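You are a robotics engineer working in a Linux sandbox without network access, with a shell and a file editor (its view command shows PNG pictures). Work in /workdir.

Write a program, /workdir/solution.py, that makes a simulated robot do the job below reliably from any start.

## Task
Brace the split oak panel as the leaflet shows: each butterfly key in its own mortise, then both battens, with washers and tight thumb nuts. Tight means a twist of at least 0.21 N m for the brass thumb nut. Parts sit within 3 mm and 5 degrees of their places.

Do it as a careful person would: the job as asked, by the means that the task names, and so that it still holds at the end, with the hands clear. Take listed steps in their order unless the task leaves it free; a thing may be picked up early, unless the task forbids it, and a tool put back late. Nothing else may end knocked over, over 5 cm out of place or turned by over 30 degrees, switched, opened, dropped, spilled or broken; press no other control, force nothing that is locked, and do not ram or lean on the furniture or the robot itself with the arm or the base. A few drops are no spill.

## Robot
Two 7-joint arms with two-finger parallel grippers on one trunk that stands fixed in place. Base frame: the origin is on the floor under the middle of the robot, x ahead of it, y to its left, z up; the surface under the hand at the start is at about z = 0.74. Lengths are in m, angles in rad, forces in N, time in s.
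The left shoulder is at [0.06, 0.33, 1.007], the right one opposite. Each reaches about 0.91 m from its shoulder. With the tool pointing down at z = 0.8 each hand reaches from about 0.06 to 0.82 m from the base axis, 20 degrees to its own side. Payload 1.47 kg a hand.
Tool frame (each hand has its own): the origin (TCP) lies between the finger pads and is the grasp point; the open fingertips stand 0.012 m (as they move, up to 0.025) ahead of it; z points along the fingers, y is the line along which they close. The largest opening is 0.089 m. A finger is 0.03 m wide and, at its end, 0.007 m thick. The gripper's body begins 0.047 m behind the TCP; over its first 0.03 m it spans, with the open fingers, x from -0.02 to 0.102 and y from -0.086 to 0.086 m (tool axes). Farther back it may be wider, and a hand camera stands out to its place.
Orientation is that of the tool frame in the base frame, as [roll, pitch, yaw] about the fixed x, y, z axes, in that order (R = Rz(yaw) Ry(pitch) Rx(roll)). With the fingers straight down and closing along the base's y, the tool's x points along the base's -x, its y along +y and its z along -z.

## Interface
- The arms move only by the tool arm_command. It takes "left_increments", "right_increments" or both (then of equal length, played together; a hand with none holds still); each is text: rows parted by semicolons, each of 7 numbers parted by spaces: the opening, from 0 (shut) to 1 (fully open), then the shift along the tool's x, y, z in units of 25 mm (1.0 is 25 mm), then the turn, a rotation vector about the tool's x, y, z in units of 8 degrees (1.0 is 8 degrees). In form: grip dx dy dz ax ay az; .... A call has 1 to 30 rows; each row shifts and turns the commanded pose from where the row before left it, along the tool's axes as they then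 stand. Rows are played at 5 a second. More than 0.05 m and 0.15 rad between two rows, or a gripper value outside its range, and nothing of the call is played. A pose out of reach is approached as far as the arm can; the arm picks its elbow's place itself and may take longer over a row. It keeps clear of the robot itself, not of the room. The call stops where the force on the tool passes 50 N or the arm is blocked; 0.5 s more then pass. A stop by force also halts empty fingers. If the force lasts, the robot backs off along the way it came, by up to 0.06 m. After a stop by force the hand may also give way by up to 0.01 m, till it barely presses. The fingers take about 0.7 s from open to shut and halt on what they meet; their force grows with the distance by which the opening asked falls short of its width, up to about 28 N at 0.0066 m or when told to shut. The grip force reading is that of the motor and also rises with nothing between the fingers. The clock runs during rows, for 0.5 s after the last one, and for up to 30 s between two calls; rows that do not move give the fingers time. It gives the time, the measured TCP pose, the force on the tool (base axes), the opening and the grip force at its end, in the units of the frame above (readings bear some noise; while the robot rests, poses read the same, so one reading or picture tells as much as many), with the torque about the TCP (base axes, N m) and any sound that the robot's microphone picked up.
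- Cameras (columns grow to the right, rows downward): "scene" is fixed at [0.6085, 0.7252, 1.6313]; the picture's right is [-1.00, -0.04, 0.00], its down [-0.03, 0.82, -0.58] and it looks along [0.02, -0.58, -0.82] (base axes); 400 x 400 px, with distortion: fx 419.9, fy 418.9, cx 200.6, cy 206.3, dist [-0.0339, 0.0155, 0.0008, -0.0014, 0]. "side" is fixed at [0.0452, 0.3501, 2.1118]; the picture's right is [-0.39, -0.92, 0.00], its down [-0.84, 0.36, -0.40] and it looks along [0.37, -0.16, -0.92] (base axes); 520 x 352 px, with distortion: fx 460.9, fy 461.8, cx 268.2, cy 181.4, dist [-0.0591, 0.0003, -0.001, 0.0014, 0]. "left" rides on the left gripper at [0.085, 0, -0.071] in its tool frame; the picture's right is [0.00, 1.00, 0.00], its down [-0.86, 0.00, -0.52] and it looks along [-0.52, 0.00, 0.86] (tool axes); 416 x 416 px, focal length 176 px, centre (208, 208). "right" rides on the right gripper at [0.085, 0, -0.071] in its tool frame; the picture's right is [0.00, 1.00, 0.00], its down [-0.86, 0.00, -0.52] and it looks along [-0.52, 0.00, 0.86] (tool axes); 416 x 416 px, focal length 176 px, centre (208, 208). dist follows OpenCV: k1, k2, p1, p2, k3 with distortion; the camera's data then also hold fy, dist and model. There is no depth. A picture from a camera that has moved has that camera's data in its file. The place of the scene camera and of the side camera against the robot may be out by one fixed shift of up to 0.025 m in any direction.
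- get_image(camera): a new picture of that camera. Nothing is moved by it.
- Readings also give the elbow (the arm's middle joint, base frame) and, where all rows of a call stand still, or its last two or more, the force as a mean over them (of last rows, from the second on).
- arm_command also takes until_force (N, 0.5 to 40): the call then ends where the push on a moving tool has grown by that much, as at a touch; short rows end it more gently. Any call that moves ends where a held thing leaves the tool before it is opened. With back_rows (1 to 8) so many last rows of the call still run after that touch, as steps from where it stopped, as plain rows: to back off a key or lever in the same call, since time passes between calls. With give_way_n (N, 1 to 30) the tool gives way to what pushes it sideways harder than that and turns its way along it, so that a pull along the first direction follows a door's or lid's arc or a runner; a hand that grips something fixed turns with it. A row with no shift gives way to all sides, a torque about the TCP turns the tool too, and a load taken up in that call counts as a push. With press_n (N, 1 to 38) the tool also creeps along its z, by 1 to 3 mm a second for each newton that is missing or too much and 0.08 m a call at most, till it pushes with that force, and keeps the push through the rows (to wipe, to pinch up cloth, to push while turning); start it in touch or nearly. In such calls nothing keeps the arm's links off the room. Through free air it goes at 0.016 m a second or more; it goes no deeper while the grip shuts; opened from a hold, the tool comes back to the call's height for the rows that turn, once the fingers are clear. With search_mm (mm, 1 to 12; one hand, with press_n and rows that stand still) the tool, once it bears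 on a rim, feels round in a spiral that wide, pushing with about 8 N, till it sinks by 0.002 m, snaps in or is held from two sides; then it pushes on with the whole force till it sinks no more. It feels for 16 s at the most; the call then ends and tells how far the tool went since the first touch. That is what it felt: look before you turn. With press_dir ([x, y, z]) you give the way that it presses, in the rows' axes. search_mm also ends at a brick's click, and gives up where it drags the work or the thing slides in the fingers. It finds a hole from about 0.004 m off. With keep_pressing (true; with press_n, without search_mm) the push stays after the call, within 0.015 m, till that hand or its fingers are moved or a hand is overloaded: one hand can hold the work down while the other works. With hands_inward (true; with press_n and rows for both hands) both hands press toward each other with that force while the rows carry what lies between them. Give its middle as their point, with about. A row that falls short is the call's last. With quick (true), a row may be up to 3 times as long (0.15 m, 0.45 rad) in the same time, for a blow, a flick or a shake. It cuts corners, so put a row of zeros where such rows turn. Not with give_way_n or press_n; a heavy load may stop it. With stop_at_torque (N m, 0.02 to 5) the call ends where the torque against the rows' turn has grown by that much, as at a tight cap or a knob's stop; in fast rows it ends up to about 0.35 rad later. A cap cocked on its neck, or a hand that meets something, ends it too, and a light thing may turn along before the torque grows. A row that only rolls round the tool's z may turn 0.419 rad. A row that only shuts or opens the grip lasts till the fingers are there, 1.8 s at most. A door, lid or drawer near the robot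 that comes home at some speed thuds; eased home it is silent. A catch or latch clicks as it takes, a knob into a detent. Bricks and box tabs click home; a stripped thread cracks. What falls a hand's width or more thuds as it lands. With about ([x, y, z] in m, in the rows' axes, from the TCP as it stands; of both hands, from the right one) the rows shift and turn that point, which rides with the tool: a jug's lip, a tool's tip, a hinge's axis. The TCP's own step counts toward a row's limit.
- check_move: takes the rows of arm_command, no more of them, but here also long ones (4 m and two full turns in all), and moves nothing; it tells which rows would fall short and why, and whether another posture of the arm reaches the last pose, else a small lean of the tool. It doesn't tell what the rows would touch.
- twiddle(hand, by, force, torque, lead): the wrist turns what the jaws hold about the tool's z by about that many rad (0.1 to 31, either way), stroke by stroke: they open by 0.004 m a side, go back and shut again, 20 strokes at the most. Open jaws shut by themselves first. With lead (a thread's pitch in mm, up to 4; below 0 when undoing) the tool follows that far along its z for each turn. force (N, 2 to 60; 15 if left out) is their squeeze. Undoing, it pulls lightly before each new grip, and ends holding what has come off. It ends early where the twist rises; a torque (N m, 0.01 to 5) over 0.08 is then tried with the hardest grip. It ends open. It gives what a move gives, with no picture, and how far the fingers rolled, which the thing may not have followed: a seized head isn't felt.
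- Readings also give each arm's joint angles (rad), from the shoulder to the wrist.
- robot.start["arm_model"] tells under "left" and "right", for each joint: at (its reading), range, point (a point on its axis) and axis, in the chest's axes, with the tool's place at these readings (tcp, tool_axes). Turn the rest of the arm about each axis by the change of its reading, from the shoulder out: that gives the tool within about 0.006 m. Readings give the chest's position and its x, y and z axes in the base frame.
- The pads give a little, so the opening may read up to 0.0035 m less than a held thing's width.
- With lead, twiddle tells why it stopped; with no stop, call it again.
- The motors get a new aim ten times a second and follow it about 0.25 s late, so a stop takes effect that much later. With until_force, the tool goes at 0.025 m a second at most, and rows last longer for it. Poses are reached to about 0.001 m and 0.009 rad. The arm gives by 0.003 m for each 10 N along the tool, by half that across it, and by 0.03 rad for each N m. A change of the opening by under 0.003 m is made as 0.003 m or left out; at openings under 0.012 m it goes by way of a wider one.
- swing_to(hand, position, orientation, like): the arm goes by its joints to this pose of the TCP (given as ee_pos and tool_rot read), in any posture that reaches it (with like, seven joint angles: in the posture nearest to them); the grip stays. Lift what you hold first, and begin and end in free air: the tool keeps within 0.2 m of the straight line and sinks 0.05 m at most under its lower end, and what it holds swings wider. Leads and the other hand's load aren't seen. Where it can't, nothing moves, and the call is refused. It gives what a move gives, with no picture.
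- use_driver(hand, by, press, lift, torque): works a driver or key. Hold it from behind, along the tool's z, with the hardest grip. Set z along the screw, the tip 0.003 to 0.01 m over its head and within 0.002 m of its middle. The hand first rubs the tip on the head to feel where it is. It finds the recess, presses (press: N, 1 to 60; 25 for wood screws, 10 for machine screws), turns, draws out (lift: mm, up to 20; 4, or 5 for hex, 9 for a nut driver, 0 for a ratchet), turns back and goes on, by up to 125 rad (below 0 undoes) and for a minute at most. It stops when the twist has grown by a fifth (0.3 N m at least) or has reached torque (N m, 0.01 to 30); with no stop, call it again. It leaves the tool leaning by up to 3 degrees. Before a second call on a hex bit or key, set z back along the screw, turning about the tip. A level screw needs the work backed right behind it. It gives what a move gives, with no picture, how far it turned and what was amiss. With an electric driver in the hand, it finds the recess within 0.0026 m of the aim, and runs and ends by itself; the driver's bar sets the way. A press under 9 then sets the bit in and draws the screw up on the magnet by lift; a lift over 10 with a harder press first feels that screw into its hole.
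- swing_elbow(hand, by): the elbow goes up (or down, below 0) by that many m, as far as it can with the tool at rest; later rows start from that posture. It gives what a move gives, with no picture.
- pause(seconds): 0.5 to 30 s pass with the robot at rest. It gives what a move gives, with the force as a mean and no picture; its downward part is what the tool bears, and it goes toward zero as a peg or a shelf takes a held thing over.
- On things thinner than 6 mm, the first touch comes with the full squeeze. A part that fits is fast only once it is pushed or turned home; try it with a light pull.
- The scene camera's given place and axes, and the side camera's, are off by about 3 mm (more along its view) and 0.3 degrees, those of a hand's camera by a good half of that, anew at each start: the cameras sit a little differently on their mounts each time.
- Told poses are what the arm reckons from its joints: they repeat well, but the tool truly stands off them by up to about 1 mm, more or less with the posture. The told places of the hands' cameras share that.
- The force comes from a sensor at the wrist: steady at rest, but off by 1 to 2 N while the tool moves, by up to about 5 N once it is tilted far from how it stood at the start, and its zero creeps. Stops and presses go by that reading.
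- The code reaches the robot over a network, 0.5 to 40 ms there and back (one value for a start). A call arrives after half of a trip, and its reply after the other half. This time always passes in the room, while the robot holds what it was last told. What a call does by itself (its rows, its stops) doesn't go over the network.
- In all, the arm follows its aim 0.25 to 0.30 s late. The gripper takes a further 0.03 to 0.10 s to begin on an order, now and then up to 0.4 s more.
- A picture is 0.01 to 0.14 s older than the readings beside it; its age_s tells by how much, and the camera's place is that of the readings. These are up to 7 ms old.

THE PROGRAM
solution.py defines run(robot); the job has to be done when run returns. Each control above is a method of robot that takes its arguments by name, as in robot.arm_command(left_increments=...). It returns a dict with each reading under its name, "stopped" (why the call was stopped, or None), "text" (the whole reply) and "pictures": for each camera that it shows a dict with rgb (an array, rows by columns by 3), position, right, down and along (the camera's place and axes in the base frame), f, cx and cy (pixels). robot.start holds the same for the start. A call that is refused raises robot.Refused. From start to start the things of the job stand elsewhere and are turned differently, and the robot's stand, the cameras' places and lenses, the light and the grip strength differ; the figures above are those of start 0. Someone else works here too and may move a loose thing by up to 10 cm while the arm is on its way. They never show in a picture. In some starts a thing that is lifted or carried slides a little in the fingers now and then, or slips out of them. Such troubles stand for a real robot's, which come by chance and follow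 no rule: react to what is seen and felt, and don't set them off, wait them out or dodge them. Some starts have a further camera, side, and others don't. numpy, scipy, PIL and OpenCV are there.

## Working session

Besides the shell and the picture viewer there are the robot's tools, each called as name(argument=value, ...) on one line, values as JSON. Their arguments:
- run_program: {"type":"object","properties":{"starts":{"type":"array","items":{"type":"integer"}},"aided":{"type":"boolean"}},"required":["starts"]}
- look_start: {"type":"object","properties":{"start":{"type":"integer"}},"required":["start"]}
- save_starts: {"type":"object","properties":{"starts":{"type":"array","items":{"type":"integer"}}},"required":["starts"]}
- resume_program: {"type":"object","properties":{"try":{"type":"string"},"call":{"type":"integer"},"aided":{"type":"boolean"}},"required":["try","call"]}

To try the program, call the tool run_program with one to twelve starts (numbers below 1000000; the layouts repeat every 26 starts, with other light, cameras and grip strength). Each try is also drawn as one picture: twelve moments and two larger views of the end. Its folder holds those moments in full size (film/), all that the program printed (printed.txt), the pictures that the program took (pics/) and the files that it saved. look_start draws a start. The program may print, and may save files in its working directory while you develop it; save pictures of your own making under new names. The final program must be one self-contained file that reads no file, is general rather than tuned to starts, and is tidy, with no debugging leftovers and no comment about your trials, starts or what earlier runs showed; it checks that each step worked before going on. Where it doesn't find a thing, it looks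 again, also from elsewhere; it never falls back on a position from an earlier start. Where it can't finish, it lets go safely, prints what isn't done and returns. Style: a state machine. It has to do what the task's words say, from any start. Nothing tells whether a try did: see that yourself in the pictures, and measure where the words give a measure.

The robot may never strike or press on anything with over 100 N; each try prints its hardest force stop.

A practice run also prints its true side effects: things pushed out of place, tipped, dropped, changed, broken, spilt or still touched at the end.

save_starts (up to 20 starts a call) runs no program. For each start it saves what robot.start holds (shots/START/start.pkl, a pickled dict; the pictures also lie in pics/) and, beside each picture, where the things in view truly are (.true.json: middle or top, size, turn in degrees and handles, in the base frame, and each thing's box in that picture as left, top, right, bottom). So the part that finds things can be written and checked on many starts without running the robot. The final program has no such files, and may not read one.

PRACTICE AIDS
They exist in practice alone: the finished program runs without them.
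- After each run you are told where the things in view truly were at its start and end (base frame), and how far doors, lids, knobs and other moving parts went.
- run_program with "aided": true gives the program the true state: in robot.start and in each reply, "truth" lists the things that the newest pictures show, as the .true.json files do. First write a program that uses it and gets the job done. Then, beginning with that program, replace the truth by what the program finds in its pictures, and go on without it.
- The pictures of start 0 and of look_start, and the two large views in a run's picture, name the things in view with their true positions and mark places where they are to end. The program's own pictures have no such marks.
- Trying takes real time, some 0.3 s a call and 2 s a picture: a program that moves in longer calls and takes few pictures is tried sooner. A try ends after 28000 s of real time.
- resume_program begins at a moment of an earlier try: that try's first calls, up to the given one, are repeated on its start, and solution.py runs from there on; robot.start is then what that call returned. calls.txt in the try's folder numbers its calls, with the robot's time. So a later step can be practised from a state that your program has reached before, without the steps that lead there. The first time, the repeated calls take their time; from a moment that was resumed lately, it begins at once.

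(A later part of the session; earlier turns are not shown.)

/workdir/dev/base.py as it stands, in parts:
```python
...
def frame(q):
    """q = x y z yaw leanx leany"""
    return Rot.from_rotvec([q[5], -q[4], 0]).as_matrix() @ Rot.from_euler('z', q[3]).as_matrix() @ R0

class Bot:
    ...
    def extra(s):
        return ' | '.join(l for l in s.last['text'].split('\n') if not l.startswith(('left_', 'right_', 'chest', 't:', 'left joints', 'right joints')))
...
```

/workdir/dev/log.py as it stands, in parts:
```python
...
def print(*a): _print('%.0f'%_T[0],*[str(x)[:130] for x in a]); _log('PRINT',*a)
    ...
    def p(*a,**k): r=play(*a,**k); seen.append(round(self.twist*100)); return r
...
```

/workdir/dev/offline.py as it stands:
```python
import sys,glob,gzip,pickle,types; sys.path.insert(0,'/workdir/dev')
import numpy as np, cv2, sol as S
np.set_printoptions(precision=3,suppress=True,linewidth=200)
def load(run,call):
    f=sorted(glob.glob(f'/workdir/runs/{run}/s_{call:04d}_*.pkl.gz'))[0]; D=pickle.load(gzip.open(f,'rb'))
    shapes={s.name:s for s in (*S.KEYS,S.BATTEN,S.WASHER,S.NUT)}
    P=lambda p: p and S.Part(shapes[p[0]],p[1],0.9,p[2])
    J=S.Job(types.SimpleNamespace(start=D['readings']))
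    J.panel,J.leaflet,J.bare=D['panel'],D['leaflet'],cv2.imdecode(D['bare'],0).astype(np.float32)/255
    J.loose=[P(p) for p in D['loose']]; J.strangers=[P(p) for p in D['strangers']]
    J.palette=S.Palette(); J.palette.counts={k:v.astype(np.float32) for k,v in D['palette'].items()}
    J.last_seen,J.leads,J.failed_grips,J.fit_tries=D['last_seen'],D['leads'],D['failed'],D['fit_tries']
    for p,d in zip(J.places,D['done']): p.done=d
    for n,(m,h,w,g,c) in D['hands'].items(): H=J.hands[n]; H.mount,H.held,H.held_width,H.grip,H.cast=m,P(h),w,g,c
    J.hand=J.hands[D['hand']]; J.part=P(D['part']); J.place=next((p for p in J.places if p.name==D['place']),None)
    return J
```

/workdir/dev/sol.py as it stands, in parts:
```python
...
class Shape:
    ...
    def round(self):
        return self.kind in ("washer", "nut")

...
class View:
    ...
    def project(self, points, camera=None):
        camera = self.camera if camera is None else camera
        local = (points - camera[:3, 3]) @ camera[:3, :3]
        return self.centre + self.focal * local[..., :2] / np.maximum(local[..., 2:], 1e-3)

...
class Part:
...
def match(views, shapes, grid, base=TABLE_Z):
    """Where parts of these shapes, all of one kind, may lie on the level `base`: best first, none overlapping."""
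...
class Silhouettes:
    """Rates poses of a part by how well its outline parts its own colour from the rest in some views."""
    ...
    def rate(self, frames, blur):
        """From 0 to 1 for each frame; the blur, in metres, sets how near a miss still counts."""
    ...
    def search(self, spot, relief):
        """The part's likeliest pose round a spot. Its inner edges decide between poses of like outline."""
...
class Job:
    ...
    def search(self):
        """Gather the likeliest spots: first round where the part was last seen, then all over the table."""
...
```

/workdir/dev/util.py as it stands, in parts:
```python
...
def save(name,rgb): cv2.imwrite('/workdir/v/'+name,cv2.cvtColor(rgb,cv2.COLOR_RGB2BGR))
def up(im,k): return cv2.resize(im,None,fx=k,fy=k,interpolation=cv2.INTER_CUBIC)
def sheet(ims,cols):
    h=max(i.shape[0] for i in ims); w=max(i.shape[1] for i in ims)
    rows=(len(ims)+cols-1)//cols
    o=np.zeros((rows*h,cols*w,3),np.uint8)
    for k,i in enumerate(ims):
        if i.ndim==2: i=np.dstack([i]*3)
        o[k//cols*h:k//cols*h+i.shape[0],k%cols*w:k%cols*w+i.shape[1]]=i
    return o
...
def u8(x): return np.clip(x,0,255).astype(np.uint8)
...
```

run_program(starts=[26,29,31,32,33,34,36,37,38,39,40,41], aided=true)

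```text
start 26: the program ran to its end; ended at 1234 s after 733 calls; force stops 0; side effects: none; picture: runs/019_start26/film.png
truly, at the start (base frame, m): small butterfly key middle [0.676, -0.121, 0.751], turned 33.0 degrees; large butterfly key middle [0.588, 0.475, 0.751], turned 106.0 degrees; medium butterfly key middle [0.717, 0.44, 0.751], turned -26.0 degrees; extra large butterfly key middle [0.366, -0.073, 0.751], turned -153.0 degrees; pale batten middle [0.453, 0.373, 0.749], turned 107.0 degrees; pale batten middle [0.439, 0.124, 0.749], turned -165.0 degrees; thick white washer middle [0.809, 0.462, 0.744], turned -173.0 degrees; thick white washer middle [0.764, 0.164, 0.744], turned -23.0 degrees; thick white washer middle [0.615, -0.175, 0.744], turned 152.0 degrees; thick white washer middle [0.446, -0.086, 0.744], turned -118.0 degrees; brass thumb nut middle [0.661, 0.475, 0.748], turned -14.0 degrees; brass thumb nut middle [0.63, 0.405, 0.748], turned -35.0 degrees; brass thumb nut middle [0.548, -0.091, 0.748], turned -169.0 degrees; brass thumb nut middle [0.748, -0.2, 0.748], turned -20.0 degrees; split oak panel middle [0.614, 0.125, 0.776], turned -90.0 degrees; gilt capital middle [0.434, -0.288, 0.748], turned -90.0 degrees
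truly, at the end (base frame, m): small butterfly key middle [0.614, 0.262, 0.772], turned -90.0 degrees; large butterfly key middle [0.614, 0.153, 0.772], turned 90.0 degrees; medium butterfly key middle [0.615, 0.095, 0.772], turned -89.0 degrees; extra large butterfly key middle [0.615, -0.013, 0.772], turned -90.0 degrees; pale batten middle [0.615, 0.04, 0.779], turned 90.0 degrees; pale batten middle [0.615, 0.209, 0.779], turned -90.0 degrees; thick white washer middle [0.683, 0.039, 0.792], turned 162.0 degrees; thick white washer middle [0.682, 0.21, 0.792], turned 97.0 degrees; thick white washer middle [0.547, 0.039, 0.792], turned 167.0 degrees; thick white washer middle [0.547, 0.21, 0.792], turned -88.0 degrees; brass thumb nut middle [0.546, 0.04, 0.804], turned -47.0 degrees; brass thumb nut middle [0.546, 0.21, 0.804], turned -51.0 degrees; brass thumb nut middle [0.682, 0.21, 0.804], turned -144.0 degrees; brass thumb nut middle [0.682, 0.04, 0.804], turned -51.0 degrees; gilt gable middle [0.399, -0.55, 0.767], turned -90.0 degrees; red column middle [0.464, -0.41, 0.79], turned -90.0 degrees
299 fit: the second batten stops 3 mm short
991 fit: the thumb nut slipped from the left hand

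start 29: the program ran to its end; ended at 1371 s after 850 calls; force stops 0; side effects: none; picture: runs/019_start29/film.png
truly, at the start (base frame, m): small butterfly key middle [0.692, -0.066, 0.751], turned 58.0 degrees; large butterfly key middle [0.415, 0.368, 0.751], turned -19.0 degrees; medium butterfly key middle [0.6, 0.493, 0.751], turned 137.0 degrees; extra large butterfly key middle [0.5, -0.147, 0.751], turned 80.0 degrees; pale batten middle [0.397, 0.206, 0.749], turned 178.0 degrees; pale batten middle [0.538, -0.067, 0.749], turned -78.0 degrees; thick white washer middle [0.811, 0.494, 0.744], turned -134.0 degrees; thick white washer middle [0.474, 0.44, 0.744], turned -28.0 degrees; thick white washer middle [0.602, -0.136, 0.744], turned -33.0 degrees; thick white washer middle [0.699, -0.005, 0.744], turned 72.0 degrees; brass thumb nut middle [0.527, 0.417, 0.748], turned 75.0 degrees; brass thumb nut middle [0.726, 0.318, 0.748], turned -11.0 degrees; brass thumb nut middle [0.724, 0.121, 0.748], turned 24.0 degrees; brass thumb nut middle [0.809, -0.113, 0.748], turned 25.0 degrees; gilt capital middle [0.444, -0.238, 0.748], turned -90.0 degrees; split oak panel middle [0.564, 0.175, 0.776], turned -90.0 degrees
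truly, at the end (base frame, m): small butterfly key middle [0.565, 0.313, 0.772], turned -90.0 degrees; large butterfly key middle [0.565, 0.204, 0.772], turned -90.0 degrees; medium butterfly key middle [0.565, 0.145, 0.772], turned 90.0 degrees; extra large butterfly key middle [0.565, 0.038, 0.772], turned 90.0 degrees; pale batten middle [0.564, 0.091, 0.779], turned 90.0 degrees; pale batten middle [0.565, 0.261, 0.779], turned -90.0 degrees; thick white washer middle [0.633, 0.26, 0.792], turned -165.0 degrees; thick white washer middle [0.496, 0.09, 0.792], turned -74.0 degrees; thick white washer middle [0.633, 0.091, 0.792], turned -17.0 degrees; thick white washer middle [0.497, 0.26, 0.792], turned 58.0 degrees; brass thumb nut middle [0.632, 0.261, 0.804], turned 55.0 degrees; brass thumb nut middle [0.496, 0.091, 0.804], turned 0.0 degrees; brass thumb nut middle [0.632, 0.091, 0.804], turned 104.0 degrees; brass thumb nut middle [0.496, 0.261, 0.804], turned 102.0 degrees; gilt gable middle [0.349, -0.5, 0.767], turned -90.0 degrees; gilt cornice middle [0.419, -0.56, 0.748], turned -90.0 degrees
133 check: the medium key is not to be seen in its place
295 set_down: the small key slipped from the right hand
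1135 pick: the left hand did not get where it was sent (out of reach)
1168 fit: the thumb nut slipped from the left hand

start 31: the program ran to its end; ended at 1056 s after 682 calls; force stops 0; side effects: none; picture: runs/019_start31/film.png
truly, at the start (base frame, m): small butterfly key middle [0.332, -0.202, 0.751], turned -93.0 degrees; large butterfly key middle [0.702, 0.29, 0.751], turned 77.0 degrees; medium butterfly key middle [0.698, 0.235, 0.751], turned 82.0 degrees; extra large butterfly key middle [0.496, -0.306, 0.751], turned -25.0 degrees; pale batten middle [0.329, 0.137, 0.749], turned -105.0 degrees; pale batten middle [0.499, -0.224, 0.749], turned -88.0 degrees; thick white washer middle [0.796, 0.306, 0.744], turned 102.0 degrees; thick white washer middle [0.634, 0.37, 0.744], turned -1.0 degrees; thick white washer middle [0.707, 0.008, 0.744], turned 133.0 degrees; thick white washer middle [0.719, -0.1, 0.744], turned 178.0 degrees; brass thumb nut middle [0.719, 0.119, 0.748], turned -92.0 degrees; brass thumb nut middle [0.586, 0.332, 0.748], turned -119.0 degrees; brass thumb nut middle [0.776, -0.272, 0.748], turned 108.0 degrees; brass thumb nut middle [0.711, -0.221, 0.748], turned 37.0 degrees; gilt capital middle [0.384, -0.388, 0.748], turned -90.0 degrees; gilt capital middle [0.444, -0.388, 0.748], turned -90.0 degrees
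truly, at the end (base frame, m): small butterfly key middle [0.565, 0.163, 0.772], turned -90.0 degrees; large butterfly key middle [0.565, 0.053, 0.772], turned -90.0 degrees; medium butterfly key middle [0.565, -0.005, 0.772], turned 90.0 degrees; extra large butterfly key middle [0.565, -0.112, 0.772], turned 90.0 degrees; pale batten middle [0.565, 0.11, 0.779], turned -90.0 degrees; pale batten middle [0.566, -0.059, 0.779], turned -90.0 degrees; thick white washer middle [0.633, -0.06, 0.792], turned 73.0 degrees; thick white washer middle [0.498, -0.06, 0.792], turned -46.0 degrees; thick white washer middle [0.633, 0.111, 0.792], turned -78.0 degrees; thick white washer middle [0.497, 0.11, 0.792], turned 133.0 degrees; brass thumb nut middle [0.497, -0.06, 0.804], turned -94.0 degrees; brass thumb nut middle [0.497, 0.11, 0.804], turned 162.0 degrees; brass thumb nut middle [0.633, 0.11, 0.804], turned 119.0 degrees; brass thumb nut middle [0.633, -0.06, 0.804], turned 174.0 degrees; red column middle [0.414, -0.51, 0.79], turned -90.0 degrees; blue column middle [0.469, -0.51, 0.79], turned -90.0 degrees

start 32: the program ran to its end; ended at 1298 s after 815 calls; force stops 0; side effects: none; picture: runs/019_start32/film.png
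truly, at the start (base frame, m): small butterfly key middle [0.38, 0.225, 0.751], turned 40.0 degrees; large butterfly key middle [0.581, 0.539, 0.751], turned 65.0 degrees; medium butterfly key middle [0.793, 0.483, 0.751], turned 136.0 degrees; extra large butterfly key middle [0.559, -0.066, 0.751], turned -174.0 degrees; pale batten middle [0.425, 0.49, 0.749], turned 81.0 degrees; pale batten middle [0.574, 0.02, 0.749], turned -92.0 degrees; thick white washer middle [0.734, 0.169, 0.744], turned 135.0 degrees; thick white washer middle [0.604, 0.451, 0.744], turned -72.0 degrees; thick white washer middle [0.507, -0.076, 0.744], turned -49.0 degrees; thick white washer middle [0.731, -0.03, 0.744], turned 35.0 degrees; brass thumb nut middle [0.721, 0.241, 0.748], turned -132.0 degrees; brass thumb nut middle [0.701, 0.501, 0.748], turned 118.0 degrees; brass thumb nut middle [0.401, -0.011, 0.748], turned 70.0 degrees; brass thumb nut middle [0.632, -0.105, 0.748], turned -125.0 degrees; gilt capital middle [0.444, -0.188, 0.748], turned -90.0 degrees; gilt capital middle [0.504, -0.188, 0.748], turned -90.0 degrees
truly, at the end (base frame, m): small butterfly key middle [0.565, 0.363, 0.772], turned 90.0 degrees; large butterfly key middle [0.565, 0.254, 0.772], turned -90.0 degrees; medium butterfly key middle [0.565, 0.195, 0.772], turned 90.0 degrees; extra large butterfly key middle [0.565, 0.088, 0.772], turned -90.0 degrees; pale batten middle [0.566, 0.31, 0.779], turned 90.0 degrees; pale batten middle [0.565, 0.14, 0.779], turned -90.0 degrees; thick white washer middle [0.497, 0.311, 0.792], turned -135.0 degrees; thick white washer middle [0.633, 0.311, 0.792], turned -133.0 degrees; thick white washer middle [0.497, 0.141, 0.792], turned -32.0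 degrees; thick white washer middle [0.633, 0.141, 0.792], turned 95.0 degrees; brass thumb nut middle [0.632, 0.14, 0.804], turned -51.0 degrees; brass thumb nut middle [0.497, 0.311, 0.804], turned 23.0 degrees; brass thumb nut middle [0.633, 0.31, 0.804], turned 109.0 degrees; brass thumb nut middle [0.496, 0.141, 0.804], turned -167.0 degrees; gilt gable middle [0.349, -0.45, 0.767], turned -90.0 degrees; gilt cornice middle [0.419, -0.51, 0.748], turned -90.0 degrees
299 fit: the batten slipped from the left hand
339 drag: the fingertips did not meet the batten

start 33: the program ran to its end; ended at 1076 s after 677 calls; force stops 0; side effects: none; picture: runs/019_start33/film.png
truly, at the start (base frame, m): small butterfly key middle [0.395, -0.142, 0.751], turned 3.0 degrees; large butterfly key middle [0.71, 0.258, 0.751], turned 96.0 degrees; medium butterfly key middle [0.443, 0.299, 0.751], turned 118.0 degrees; extra large butterfly key middle [0.39, -0.014, 0.751], turned -165.0 degrees; pale batten middle [0.32, 0.249, 0.749], turned 156.0 degrees; pale batten middle [0.453, -0.304, 0.749], turned 71.0 degrees; thick white washer middle [0.567, 0.255, 0.744], turned 135.0 degrees; thick white washer middle [0.662, 0.31, 0.744], turned 6.0 degrees; thick white washer middle [0.711, 0.025, 0.744], turned -5.0 degrees; thick white washer middle [0.581, -0.229, 0.744], turned -168.0 degrees; brass thumb nut middle [0.566, 0.327, 0.748], turned -42.0 degrees; brass thumb nut middle [0.734, 0.074, 0.748], turned 52.0 degrees; brass thumb nut middle [0.721, -0.028, 0.748], turned -44.0 degrees; brass thumb nut middle [0.717, -0.194, 0.748], turned -83.0 degrees; split oak panel middle [0.564, 0.025, 0.776], turned -90.0 degrees; gilt capital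 middle [0.384, -0.388, 0.748], turned -90.0 degrees
truly, at the end (base frame, m): small butterfly key middle [0.565, 0.164, 0.772], turned -90.0 degrees; large butterfly key middle [0.565, 0.053, 0.772], turned 90.0 degrees; medium butterfly key middle [0.565, -0.005, 0.772], turned 90.0 degrees; extra large butterfly key middle [0.565, -0.112, 0.772], turned -90.0 degrees; pale batten middle [0.565, -0.058, 0.779], turned 90.0 degrees; pale batten middle [0.565, 0.111, 0.779], turned 90.0 degrees; thick white washer middle [0.633, 0.111, 0.792], turned 119.0 degrees; thick white washer middle [0.497, -0.06, 0.792], turned -39.0 degrees; thick white washer middle [0.633, -0.06, 0.792], turned 55.0 degrees; thick white washer middle [0.497, 0.111, 0.792], turned -139.0 degrees; brass thumb nut middle [0.497, -0.059, 0.804], turned -121.0 degrees; brass thumb nut middle [0.632, 0.111, 0.804], turned -168.0 degrees; brass thumb nut middle [0.633, -0.059, 0.804], turned 71.0 degrees; brass thumb nut middle [0.496, 0.111, 0.804], turned -92.0 degrees; red column middle [0.414, -0.51, 0.79], turned -90.0 degrees; blue column middle [0.469, -0.51, 0.79], turned -90.0 degrees
719 pick: the thumb nut slipped from the right hand

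start 34: the program ran to its end; ended at 1238 s after 761 calls; force stops 0; side effects: none; picture: runs/019_start34/film.png
truly, at the start (base frame, m): small butterfly key middle [0.828, -0.168, 0.751], turned 79.0 degrees; large butterfly key middle [0.664, 0.422, 0.751], turned -142.0 degrees; medium butterfly key middle [0.817, 0.461, 0.751], turned 94.0 degrees; extra large butterfly key middle [0.661, -0.213, 0.751], turned -1.0 degrees; pale batten middle [0.481, 0.349, 0.749], turned -77.0 degrees; pale batten middle [0.434, -0.127, 0.749], turned -95.0 degrees; thick white washer middle [0.713, 0.185, 0.744], turned -99.0 degrees; thick white washer middle [0.46, 0.446, 0.744], turned 176.0 degrees; thick white washer middle [0.729, 0.14, 0.744], turned 4.0 degrees; thick white washer middle [0.73, 0.237, 0.744], turned -177.0 degrees; brass thumb nut middle [0.325, 0.27, 0.748], turned -130.0 degrees; brass thumb nut middle [0.747, 0.457, 0.748], turned 69.0 degrees; brass thumb nut middle [0.622, -0.117, 0.748], turned 175.0 degrees; brass thumb nut middle [0.707, -0.058, 0.748], turned 110.0 degrees; gilt capital middle [0.384, -0.288, 0.748], turned -90.0 degrees; split oak panel middle [0.564, 0.125, 0.776], turned -90.0 degrees
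truly, at the end (base frame, m): small butterfly key middle [0.565, 0.262, 0.772], turned 90.0 degrees; large butterfly key middle [0.565, 0.152, 0.772], turned 90.0 degrees; medium butterfly key middle [0.565, 0.095, 0.772], turned 90.0 degrees; extra large butterfly key middle [0.565, -0.013, 0.772], turned 90.0 degrees; pale batten middle [0.565, 0.039, 0.779], turned -90.0 degrees; pale batten middle [0.566, 0.21, 0.779], turned -90.0 degrees; thick white washer middle [0.497, 0.039, 0.792], turned -40.0 degrees; thick white washer middle [0.498, 0.21, 0.792], turned 146.0 degrees; thick white washer middle [0.633, 0.209, 0.792], turned 80.0 degrees; thick white washer middle [0.633, 0.039, 0.792], turned -117.0 degrees; brass thumb nut middle [0.633, 0.039, 0.804], turned -77.0 degrees; brass thumb nut middle [0.497, 0.039, 0.804], turned -5.0 degrees; brass thumb nut middle [0.497, 0.209, 0.804], turned -150.0 degrees; brass thumb nut middle [0.633, 0.209, 0.804], turned -2.0 degrees; gilt gable middle [0.349, -0.55, 0.767], turned -90.0 degrees; red column middle [0.414, -0.41, 0.79], turned -90.0 degrees
126 pick: the large key does not lie as it did

start 36: the program ran to its end; ended at 2381 s after 1457 calls; force stops 0; side effects: none; picture: runs/019_start36/film.png
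truly, at the start (base frame, m): small butterfly key middle [0.663, -0.075, 0.751], turned -164.0 degrees; large butterfly key middle [0.647, 0.417, 0.751], turned -153.0 degrees; medium butterfly key middle [0.562, 0.424, 0.751], turned 63.0 degrees; extra large butterfly key middle [0.597, -0.081, 0.751], turned -26.0 degrees; pale batten middle [0.407, 0.406, 0.749], turned 96.0 degrees; pale batten middle [0.331, 0.004, 0.749], turned 87.0 degrees; thick white washer middle [0.724, 0.358, 0.744], turned -47.0 degrees; thick white washer middle [0.449, 0.467, 0.744], turned 179.0 degrees; thick white washer middle [0.725, 0.21, 0.744], turned -140.0 degrees; thick white washer middle [0.71, 0.131, 0.744], turned -16.0 degrees; brass thumb nut middle [0.536, 0.503, 0.748], turned 44.0 degrees; brass thumb nut middle [0.737, 0.44, 0.748], turned -142.0 degrees; brass thumb nut middle [0.781, -0.12, 0.748], turned -147.0 degrees; brass thumb nut middle [0.721, 0.056, 0.748], turned 91.0 degrees; gilt capital middle [0.444, -0.238, 0.748], turned -90.0 degrees; gilt capital middle [0.384, -0.238, 0.748], turned -90.0 degrees
truly, at the end (base frame, m): small butterfly key middle [0.564, 0.313, 0.772], turned 90.0 degrees; large butterfly key middle [0.564, 0.203, 0.772], turned 90.0 degrees; medium butterfly key middle [0.564, 0.145, 0.772], turned -90.0 degrees; extra large butterfly key middle [0.564, 0.037, 0.772], turned -90.0 degrees; pale batten middle [0.565, 0.26, 0.779], turned 90.0 degrees; pale batten middle [0.565, 0.09, 0.779], turned 90.0 degrees; thick white washer middle [0.496, 0.26, 0.792], turned -137.0 degrees; thick white washer middle [0.496, 0.09, 0.792], turned 37.0 degrees; thick white washer middle [0.632, 0.26, 0.792], turned -65.0 degrees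; thick white washer middle [0.632, 0.09, 0.792], turned 89.0 degrees; brass thumb nut middle [0.496, 0.09, 0.804], turned -8.0 degrees; brass thumb nut middle [0.632, 0.09, 0.804], turned -165.0 degrees; brass thumb nut middle [0.781, -0.12, 0.748], turned -147.0 degrees; brass thumb nut middle [0.496, 0.26, 0.804], turned 158.0 degrees; gilt gable middle [0.349, -0.5, 0.767], turned -90.0 degrees; gilt cornice middle [0.419, -0.56, 0.748], turned -90.0 degrees
heck: the thumb nut on the near stud of the second batten is not to be seen in its place
924 check: the thumb nut on the near stud of the second batten is not to be seen in its place
992 check: the thumb nut on the near stud of the second batten is not to be seen in its place
1048 check: the thumb nut on the near stud of the second batten is not to be seen in its place
1103 check: the thumb nut on the near stud of the second batten is not to be seen in its place
1177 check: the thumb nut on the near stud of the second batten is not to be seen in its place
1232 check: the thumb nut on the near stud of the second batten is not to be seen in its place
1286 check: the thumb nut on the near stud of the second batten is not to be seen in its place
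1347 check: the thumb nut on the near stud of the second batten is not to be seen in its place
1401 check: the thumb nut on the near stud of the second batten is not to be seen in its place
1456 check: the thumb nut on the near stud of the second batten is not to be seen in its place
1525 check: the thumb nut on the near stud of the second batten is not to be seen in its place
1591 check: the thumb nut on the near stud of the second batten is not to be seen in its place
1660 check: the thumb nut on the near stud of the second batten is not to be seen in its place
1739 check: the thumb nut on the near stud of the second batten is not to be seen in its place
1793 check: the thumb nut on the near stud of the second batten is not to be seen in its place
1860 check: the thumb nut on the near stud of the second batten is not to be seen in its place
1928 check: the thumb nut on the near stud of the second batten is not to be seen in its place
1995 check: the thumb nut on the near stud of the second batten is not to be seen in its place
2050 check: the thumb nut on the near stud of the second batten is not to be seen in its place
2123 check: the thumb nut on the near stud of the second batten is not to be seen in its place
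2178 check: the thumb nut on the near stud of the second batten is not to be seen in its place
2242 check: the thumb nut on the near stud of the second batten is not to be seen in its place
2304 check: the thumb nut on the near stud of the second batten is not to be seen in its place
2374 check: the thumb nut on the near stud of the second batten is not to be seen in its place
2374 not done: the thumb nut on the far stud of the second batten
2374 not done: the thumb nut on the near stud of the second batten

start 37: the program ran to its end; ended at 1188 s after 741 calls; force stops 0; side effects: none; picture: runs/019_start37/film.png
truly, at the start (base frame, m): small butterfly key middle [0.713, 0.031, 0.751], turned 173.0 degrees; large butterfly key middle [0.684, 0.523, 0.751], turned 58.0 degrees; medium butterfly key middle [0.72, 0.281, 0.751], turned 5.0 degrees; extra large butterfly key middle [0.492, -0.117, 0.751], turned -5.0 degrees; pale batten middle [0.538, 0.455, 0.749], turned -93.0 degrees; pale batten middle [0.461, -0.02, 0.749], turned -99.0 degrees; thick white washer middle [0.757, 0.515, 0.744], turned -4.0 degrees; thick white washer middle [0.607, 0.556, 0.744], turned -49.0 degrees; thick white washer middle [0.378, 0.113, 0.744], turned -32.0 degrees; thick white washer middle [0.575, -0.093, 0.744], turned 70.0 degrees; brass thumb nut middle [0.713, 0.439, 0.748], turned 137.0 degrees; brass thumb nut middle [0.398, 0.462, 0.748], turned -156.0 degrees; brass thumb nut middle [0.718, 0.124, 0.748], turned 138.0 degrees; brass thumb nut middle [0.725, -0.061, 0.748], turned -2.0 degrees; gilt capital middle [0.444, -0.188, 0.748], turned -90.0 degrees; gilt capital middle [0.504, -0.188, 0.748], turned -90.0 degrees
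truly, at the end (base frame, m): small butterfly key middle [0.565, 0.363, 0.772], turned -90.0 degrees; large butterfly key middle [0.565, 0.253, 0.772], turned -91.0 degrees; medium butterfly key middle [0.564, 0.195, 0.772], turned -90.0 degrees; extra large butterfly key middle [0.564, 0.088, 0.772], turned 90.0 degrees; pale batten middle [0.565, 0.31, 0.779], turned -90.0 degrees; pale batten middle [0.565, 0.14, 0.779], turned -90.0 degrees; thick white washer middle [0.496, 0.14, 0.792], turned -48.0 degrees; thick white washer middle [0.497, 0.31, 0.792], turned -79.0 degrees; thick white washer middle [0.633, 0.31, 0.792], turned -2.0 degrees; thick white washer middle [0.633, 0.14, 0.792], turned 116.0 degrees; brass thumb nut middle [0.632, 0.31, 0.804], turned 103.0 degrees; brass thumb nut middle [0.496, 0.311, 0.804], turned 164.0 degrees; brass thumb nut middle [0.632, 0.14, 0.804], turned -129.0 degrees; brass thumb nut middle [0.496, 0.141, 0.804], turned 42.0 degrees; gilt gable middle [0.349, -0.45, 0.767], turned -90.0 degrees; gilt cornice middle [0.419, -0.51, 0.748], turned -90.0 degrees
197 pick: the medium key does not lie as it did
956 pick: the fingers closed to 0 mm, which is not the thumb nut

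start 38: the program ran to its end; ended at 1168 s after 750 calls; force stops 0; side effects: none; picture: runs/019_start38/film.png
truly, at the start (base frame, m): small butterfly key middle [0.836, -0.076, 0.751], turned 117.0 degrees; large butterfly key middle [0.39, 0.411, 0.751], turned -4.0 degrees; medium butterfly key middle [0.472, 0.481, 0.751], turned -172.0 degrees; extra large butterfly key middle [0.35, 0.0, 0.751], turned -164.0 degrees; pale batten middle [0.568, 0.392, 0.749], turned -84.0 degrees; pale batten middle [0.555, -0.07, 0.749], turned 101.0 degrees; thick white washer middle [0.848, 0.441, 0.744], turned -47.0 degrees; thick white washer middle [0.655, 0.537, 0.744], turned 88.0 degrees; thick white washer middle [0.647, -0.133, 0.744], turned -47.0 degrees; thick white washer middle [0.412, -0.043, 0.744], turned -102.0 degrees; brass thumb nut middle [0.655, 0.47, 0.748], turned 28.0 degrees; brass thumb nut middle [0.724, 0.265, 0.748], turned -6.0 degrees; brass thumb nut middle [0.707, 0.053, 0.748], turned 27.0 degrees; brass thumb nut middle [0.724, -0.1, 0.748], turned -121.0 degrees; gilt capital middle [0.444, -0.238, 0.748], turned -90.0 degrees; gilt capital middle [0.384, -0.238, 0.748], turned -90.0 degrees
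truly, at the end (base frame, m): small butterfly key middle [0.563, 0.312, 0.772], turned 90.0 degrees; large butterfly key middle [0.563, 0.202, 0.772], turned -91.0 degrees; medium butterfly key middle [0.564, 0.144, 0.772], turned 90.0 degrees; extra large butterfly key middle [0.563, 0.036, 0.772], turned -90.0 degrees; pale batten middle [0.564, 0.26, 0.779], turned -90.0 degrees; pale batten middle [0.564, 0.09, 0.779], turned 90.0 degrees; thick white washer middle [0.632, 0.259, 0.792], turned -91.0 degrees; thick white washer middle [0.631, 0.088, 0.792], turned 44.0 degrees; thick white washer middle [0.496, 0.09, 0.792], turned -17.0 degrees; thick white washer middle [0.495, 0.259, 0.792], turned -71.0 degrees; brass thumb nut middle [0.631, 0.089, 0.804], turned 19.0 degrees; brass thumb nut middle [0.495, 0.089, 0.804], turned 52.0 degrees; brass thumb nut middle [0.631, 0.259, 0.804], turned 52.0 degrees; brass thumb nut middle [0.495, 0.259, 0.804], turned -5.0 degrees; gilt gable middle [0.349, -0.5, 0.767], turned -90.0 degrees; gilt cornice middle [0.419, -0.56, 0.748], turned -90.0 degrees

start 39: the program ran to its end; ended at 1153 s after 705 calls; force stops 0; side effects: none; picture: runs/019_start39/film.png
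truly, at the start (base frame, m): small butterfly key middle [0.721, -0.052, 0.751], turned -117.0 degrees; large butterfly key middle [0.706, 0.506, 0.751], turned 36.0 degrees; medium butterfly key middle [0.621, 0.496, 0.751], turned -44.0 degrees; extra large butterfly key middle [0.47, -0.103, 0.751], turned 48.0 degrees; pale batten middle [0.449, 0.472, 0.749], turned -94.0 degrees; pale batten middle [0.584, 0.006, 0.749], turned -99.0 degrees; thick white washer middle [0.729, 0.126, 0.744], turned -94.0 degrees; thick white washer middle [0.848, 0.54, 0.744], turned -170.0 degrees; thick white washer middle [0.735, 0.257, 0.744], turned 124.0 degrees; thick white washer middle [0.334, 0.056, 0.744], turned -162.0 degrees; brass thumb nut middle [0.723, 0.358, 0.748], turned -121.0 degrees; brass thumb nut middle [0.787, 0.484, 0.748], turned 72.0 degrees; brass thumb nut middle [0.695, 0.196, 0.748], turned 177.0 degrees; brass thumb nut middle [0.568, -0.08, 0.748], turned 48.0 degrees; red column middle [0.524, -0.31, 0.79], turned -90.0 degrees; blue column middle [0.579, -0.31, 0.79], turned -90.0 degrees
truly, at the end (base frame, m): small butterfly key middle [0.564, 0.363, 0.772], turned 90.0 degrees; large butterfly key middle [0.564, 0.253, 0.772], turned -90.0 degrees; medium butterfly key middle [0.564, 0.195, 0.772], turned -90.0 degrees; extra large butterfly key middle [0.565, 0.087, 0.772], turned 90.0 degrees; pale batten middle [0.564, 0.31, 0.779], turned -90.0 degrees; pale batten middle [0.563, 0.139, 0.779], turned -90.0 degrees; thick white washer middle [0.632, 0.14, 0.792], turned -33.0 degrees; thick white washer middle [0.497, 0.14, 0.792], turned 54.0 degrees; thick white washer middle [0.496, 0.309, 0.792], turned -162.0 degrees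; thick white washer middle [0.632, 0.31, 0.792], turned -116.0 degrees; brass thumb nut middle [0.496, 0.31, 0.804], turned 142.0 degrees; brass thumb nut middle [0.632, 0.14, 0.804], turned 26.0 degrees; brass thumb nut middle [0.632, 0.31, 0.804], turned 112.0 degrees; brass thumb nut middle [0.496, 0.14, 0.804], turned 13.0 degrees; gilt gable middle [0.349, -0.45, 0.767], turned -90.0 degrees; gilt cornice middle [0.419, -0.51, 0.748], turned -90.0 degrees

start 40: the program ran to its end; ended at 1106 s after 720 calls; force stops 0; side effects: none; picture: runs/019_start40/film.png
truly, at the start (base frame, m): small butterfly key middle [0.758, -0.258, 0.751], turned 123.0 degrees; large butterfly key middle [0.427, 0.319, 0.751], turned -95.0 degrees; medium butterfly key middle [0.595, 0.357, 0.751], turned -88.0 degrees; extra large butterfly key middle [0.372, -0.164, 0.751], turned -62.0 degrees; pale batten middle [0.391, 0.099, 0.749], turned -18.0 degrees; pale batten middle [0.603, -0.198, 0.749], turned -86.0 degrees; thick white washer middle [0.804, 0.312, 0.744], turned -167.0 degrees; thick white washer middle [0.752, 0.354, 0.744], turned -114.0 degrees; thick white washer middle [0.733, -0.013, 0.744], turned -43.0 degrees; thick white washer middle [0.714, 0.105, 0.744], turned -159.0 degrees; brass thumb nut middle [0.651, 0.275, 0.748], turned 24.0 degrees; brass thumb nut middle [0.727, 0.209, 0.748], turned -20.0 degrees; brass thumb nut middle [0.73, -0.119, 0.748], turned -174.0 degrees; brass thumb nut middle [0.641, -0.258, 0.748], turned 117.0 degrees; split oak panel middle [0.564, 0.025, 0.776], turned -90.0 degrees; small red slat middle [0.562, 0.438, 0.746], turned -88.0 degrees
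truly, at the end (base frame, m): small butterfly key middle [0.565, 0.164, 0.772], turned -90.0 degrees; large butterfly key middle [0.565, 0.053, 0.772], turned 90.0 degrees; medium butterfly key middle [0.564, -0.005, 0.772], turned -90.0 degrees; extra large butterfly key middle [0.565, -0.113, 0.772], turned -90.0 degrees; pale batten middle [0.565, -0.059, 0.779], turned -90.0 degrees; pale batten middle [0.565, 0.111, 0.779], turned -90.0 degrees; thick white washer middle [0.633, -0.06, 0.792], turned 164.0 degrees; thick white washer middle [0.497, 0.11, 0.792], turned -143.0 degrees; thick white washer middle [0.633, 0.11, 0.792], turned -12.0 degrees; thick white washer middle [0.497, -0.06, 0.792], turned -53.0 degrees; brass thumb nut middle [0.496, 0.11, 0.804], turned 9.0 degrees; brass thumb nut middle [0.632, 0.11, 0.804], turned 68.0 degrees; brass thumb nut middle [0.632, -0.06, 0.804], turned 177.0 degrees; brass thumb nut middle [0.496, -0.06, 0.804], turned 98.0 degrees; red column middle [0.414, -0.51, 0.79], turned -90.0 degrees; blue column middle [0.469, -0.51, 0.79], turned -90.0 degrees

start 41: the program ran to its end; ended at 1307 s after 809 calls; force stops 0; side effects: none; picture: runs/019_start41/film.png
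truly, at the start (base frame, m): small butterfly key middle [0.315, -0.014, 0.751], turned 103.0 degrees; large butterfly key middle [0.525, 0.465, 0.751], turned 67.0 degrees; medium butterfly key middle [0.698, 0.349, 0.751], turned 138.0 degrees; extra large butterfly key middle [0.339, -0.088, 0.751], turned 147.0 degrees; pale batten middle [0.496, 0.37, 0.749], turned -91.0 degrees; pale batten middle [0.614, -0.1, 0.749], turned -95.0 degrees; thick white washer middle [0.711, 0.208, 0.744], turned -125.0 degrees; thick white washer middle [0.657, 0.432, 0.744], turned 168.0 degrees; thick white washer middle [0.41, -0.076, 0.744], turned -118.0 degrees; thick white washer middle [0.823, -0.16, 0.744], turned 127.0 degrees; brass thumb nut middle [0.735, 0.267, 0.748], turned 147.0 degrees; brass thumb nut middle [0.826, 0.412, 0.748], turned -79.0 degrees; brass thumb nut middle [0.727, 0.059, 0.748], turned -57.0 degrees; brass thumb nut middle [0.657, -0.154, 0.748], turned -172.0 degrees; small purple slat middle [0.572, 0.61, 0.746], turned -89.0 degrees; small red slat middle [0.562, 0.538, 0.746], turned -88.0 degrees
truly, at the end (base frame, m): small butterfly key middle [0.564, 0.263, 0.772], turned 90.0 degrees; large butterfly key middle [0.564, 0.153, 0.772], turned -90.0 degrees; medium butterfly key middle [0.564, 0.096, 0.772], turned 90.0 degrees; extra large butterfly key middle [0.564, -0.013, 0.772], turned 90.0 degrees; pale batten middle [0.565, 0.21, 0.779], turned -90.0 degrees; pale batten middle [0.565, 0.041, 0.779], turned -90.0 degrees; thick white washer middle [0.632, 0.04, 0.792], turned -5.0 degrees; thick white washer middle [0.497, 0.211, 0.792], turned 138.0 degrees; thick white washer middle [0.496, 0.041, 0.792], turned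 126.0 degrees; thick white washer middle [0.633, 0.21, 0.792], turned -160.0 degrees; brass thumb nut middle [0.496, 0.211, 0.804], turned -142.0 degrees; brass thumb nut middle [0.632, 0.211, 0.804], turned -52.0 degrees; brass thumb nut middle [0.496, 0.041, 0.804], turned 13.0 degrees; brass thumb nut middle [0.632, 0.041, 0.804], turned 159.0 degrees; gilt gable middle [0.349, -0.55, 0.767], turned -90.0 degrees; red column middle [0.414, -0.41, 0.79], turned -90.0 degrees
301 pick: the fingers closed to 0 mm, which is not the washer
376 check: the washer on the near stud of the second batten is not to be seen in its place
```

```bash
cd /workdir; echo "--36"; grep -E "shows.*thumb|found thumb|PROOF" runs/019_start36/log.txt | cut -c1-170 | head -16; echo "--29"; dev/lg 019_start29 110 160 200 | grep -E "shows|found|PRINT|press|fit " ; echo "--41"; dev/lg 019_start41 355 400 200 | grep -E "shows|found|PRINT|press|fit "; echo; echo "all seated ratings"; python3 - <<'E'
import glob,re,collections
R=collections.defaultdict(list)
for f in sorted(glob.glob('/workdir/runs/019_*/log.txt')):
    st=None
    for l in open(f):
        m=re.match(r'\s*\S+ #\d+ ([A-Z_]+) (left|right)',l)
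        if m: st=m.group(1)
        m=re.search(r'shows (\S+) ([a-z ]+) \[',l)
        if m: R[st,m.group(2).split()[-1]].append((float(m.group(1)),f[22:].split('/')[0][-2:]))
for k,v in R.items(): print(k,len(v),sorted(set(v))[:9])
E
```

```text
--36
 456.4 #319   shows 0.79 thumb nut [536.1 503.  748. ] truth [('nutb', 536, 503, 748, 44.0, 0)]
 582.7 #390   PROOF True 0.225 [25]
 587.2 #395   shows 0.57 thumb nut [496.6  89.1 804.4] truth [('nutb', 496, 89, 804, -8.0, 0)]
 594.6 #399   shows 0.78 thumb nut [737.1 439.  748. ] truth [('nutb', 737, 440, 748, -142.0, 0)]
 735.7 #480   PROOF True 0.225 [1, 8, 13, 18, 17, 28]
 740.2 #485   shows 0.62 thumb nut [633.2  89.2 804.4] truth [('nutb', 633, 89, 804, -165.0, 0)]
 747.5 #490   shows 0.81 thumb nut [721.1  56.  748. ] truth [('nutb', 721, 56, 748, 91.0, 0)]
 865.2 #558   PROOF True 0.225 [41]
 869.7 #563   shows 0.28 thumb nut [496.  259.5 803.5] truth [('nutb', 496, 260, 804, 159.0, 0)]
 892.8 #579   found thumb nut [496.2 259.2 803.9] tilt 0 yaw 107 sc 0.55 truth [('nutb', 496, 260, 804, 159.0, 0)]
 919.1 #593   PROOF True 0.225 [24]
 923.6 #598   shows 0.26 thumb nut [496.  259.5 803.5] truth [('nutb', 496, 260, 804, 159.0, 0)]
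 946.8 #614   found thumb nut [496.1 259.4 803.7] tilt 0 yaw 154 sc 0.57 truth [('nutb', 496, 260, 804, 159.0, 0)]
 987.8 #630   PROOF True 0.235 [37]
 992.2 #635   shows 0.25 thumb nut [496.  259.5 803.5] truth [('nutb', 496, 259, 804, 158.0, 0)]
1015.4 #651   found thumb nut [495.9 259.  804.3] tilt 0 yaw 24 sc 0.57 truth [('nutb', 496, 259, 804, 158.0, 0)]
--29
 115.6 #65     l arm_com {'press_n': 10.0, 'search_mm': 3} pos [556.5 143.3 804.1] w 52.7 F [-1.4  0.9 10.8] Tz 0.000 yaw 1.594 j7 -1.05  ['the left tool went since the first touch: [-0.0088, 0.002, -
 124.3 #67     l arm_com {'press_n': 10.0, 'search_mm': 3} pos [557.5 151.4 802.8] w 53.1 F [-0.9  2.5  8.3] Tz -0.060 yaw 1.596 j7 -1.06  ['the left tool went since the first touch: [0.0023, 0.0075, 
 126.6 #69     l arm_com {'press_n': 10.0} pos [557.1 150.4 802.6] w 52.7 F [-1.2  2.   9.2] Tz -0.010 yaw 1.594 j7 -1.06  
 133.2 #75   shows 0.19 medium key [564.6 144.  773.5] truth [('keym', 557, 150, 781, 91.0, 0)]
 133.2 #75 PRINT check: the medium key is not to be seen in its place
 156.9 #92   found extra large key [549.2 148.6 780.2] tilt 10 yaw 0 sc 0.13 truth [('keym', 557, 150, 781, 91.0, 0)]
 156.9 #92   found small key [551.9 148.4 782.5] tilt 0 yaw 178 sc 0.24 truth [('keym', 557, 150, 781, 91.0, 0)]
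 156.9 #92   found large key [552.2 147.8 782.5] tilt 0 yaw -1 sc 0.17 truth [('keym', 557, 150, 781, 91.0, 0)]
 156.9 #92   found medium key [556.9 148.4 782.5] tilt 0 yaw -178 sc 0.40 truth [('keym', 557, 150, 781, 91.0, 0)]
--41
 362.6 #239     l arm_com {'press_n': 10.0, 'search_mm': 3} pos [501.5 208.4 829.1] w 24.1 F [-0.2  0.4  0. ] Tz 0.010 yaw 2.870 j7 0.11 STOP stopped in row 4 (left hand): it sank and bears again, or 
 368.7 #241     l arm_com {'press_n': 10.0, 'search_mm': 3} pos [504.3 207.6 819.8] w 23.2 F [-0.1  0.2  0.1] Tz 0.000 yaw 2.870 j7 0.13 STOP stopped in row 4 (left hand): it sank and bears again, or 
 371.1 #243     l arm_com {'press_n': 10.0} pos [505.1 207.4 819.2] w 23.2 F [-3.3  0.8 10.4] Tz 0.000 yaw 2.870 j7 0.13  
 375.9 #248   shows 0.26 washer [496.4 210.1 792.7] truth [('wast', 505, 207, 800, -106.0, 90)]
 375.9 #248 PRINT check: the washer on the near stud of the second batten is not to be seen in its place

all seated ratings
('PICK', 'key') 55 [(0.02, '34'), (0.35, '34'), (0.39, '37'), (0.4, '39'), (0.42, '33'), (0.43, '31'), (0.44, '29'), (0.45, '26'), (0.45, '29')]
('CHECK', 'key') 49 [(0.19, '29'), (0.45, '41'), (0.5, '37'), (0.52, '32'), (0.52, '40'), (0.53, '41'), (0.54, '26'), (0.54, '29'), (0.54, '32')]
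('PICK', 'batten') 24 [(0.58, '40'), (0.59, '39'), (0.61, '32'), (0.61, '34'), (0.61, '40'), (0.62, '26'), (0.63, '37'), (0.63, '38'), (0.64, '29')]
('CHECK', 'batten') 24 [(0.53, '26'), (0.6, '26'), (0.6, '36'), (0.62, '32'), (0.62, '40'), (0.63, '36'), (0.65, '29'), (0.65, '32'), (0.66, '31')]
('PICK', 'washer') 54 [(0.36, '38'), (0.4, '39'), (0.47, '29'), (0.48, '39'), (0.49, '34'), (0.49, '36'), (0.5, '40'), (0.55, '26'), (0.56, '29')]
('CHECK', 'washer') 49 [(0.26, '41'), (0.55, '26'), (0.61, '31'), (0.63, '33'), (0.65, '40'), (0.66, '33'), (0.66, '36'), (0.66, '38'), (0.67, '34')]
('PICK', 'nut') 54 [(0.36, '38'), (0.59, '33'), (0.69, '39'), (0.7, '31'), (0.7, '40'), (0.71, '39'), (0.71, '40'), (0.72, '34'), (0.72, '39')]
('CHECK', 'nut') 71 [(0.23, '36'), (0.24, '36'), (0.25, '36'), (0.26, '36'), (0.27, '36'), (0.28, '36'), (0.29, '36'), (0.3, '36'), (0.31, '36')]
```

```bash
cd /workdir; grep -B6 "shows 0.28" runs/019_start36/log.txt | head -8 | cut -c1-150; cat > dev/t_show.py <<'E'
from offline import *
import util
def views(run,pat):
    V=util.views(S,run,pat)
    for v in V: v.cast=v.extra['cast']
    return V
if __name__=='__main__':
    run,call=sys.argv[1],int(sys.argv[2]); J=load(run,call); ims=[]
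    V=[views(run,'%03d_*'%int(n))[0] for n in sys.argv[3:]]
    place=next(p for p in J.places if p.name==V[0].extra['place']); part=S.Part(place.shape,V[0].extra['panel']@place.seat)
    sil=S.Silhouettes(V,part.shape,J.palette)
    for v,c in zip(V,sil.chances):
        u,w=np.round(v.project(part.frame[None,:3,3])[0]).astype(int); r=60
        crop=lambda im: util.up(np.pad(im,((r,r),(r,r))+((0,0),)*(im.ndim-2))[w:w+2*r,u:u+2*r],3)
        ims+=[util.u8(v.rgb)[28:388,28:388],util.u8(crop(v.rgb)),util.u8(crop(c*255*(0.5+0.5*v.clear)))]
        print(v.file,S.Silhouettes([v],part.shape,J.palette).rate(part.frame[None],0.002))
    util.save('show.png',util.sheet(ims,3))
E
ls runs/019_start36 | grep -E "_check" | sed -n 21,28p; ls runs/019_start36 | grep "s_05"
```

```text
 864.5 #557     l arm_com {} pos [495.5 259.2 825.1] w 27.1 F [0.5 0.5 0.3] Tz 0.180 yaw 2.976 j7 0.01  
 865.2 #558   PROOF True 0.225 [41]
 866.2 #559     l arm_com {} pos [495.5 259.1 825.1] w 36.7 F [ 0.2 -0.2  0.1] Tz -0.010 yaw 2.962 j7 -0.01  
 867.1 #560 CHECK left thumb nut on the near stud of the second batten
 867.1 #561   look 100 check
 869.7 #563   look 101 checkD
 869.7 #563   shows 0.28 thumb nut [496.  259.5 803.5] truth [('nutb', 496, 260, 804, 159.0, 0)]
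--
v_088_l_check.pkl
v_089_l_checkD.pkl
v_094_l_check.pkl
v_095_l_checkD.pkl
v_100_l_check.pkl
v_101_l_checkD.pkl
v_109_l_check.pkl
v_110_l_checkD.pkl
s_0502_thread.pkl.gz
s_0563_recover.pkl.gz
s_0565_choose.pkl.gz
s_0579_thread.pkl.gz
s_0598_recover.pkl.gz
```

```bash
cd /workdir; python3 dev/t_show.py 019_start36 563 100 101
```

```text
v_100_l_check.pkl [0.331]
v_101_l_checkD.pkl [0.159]
```

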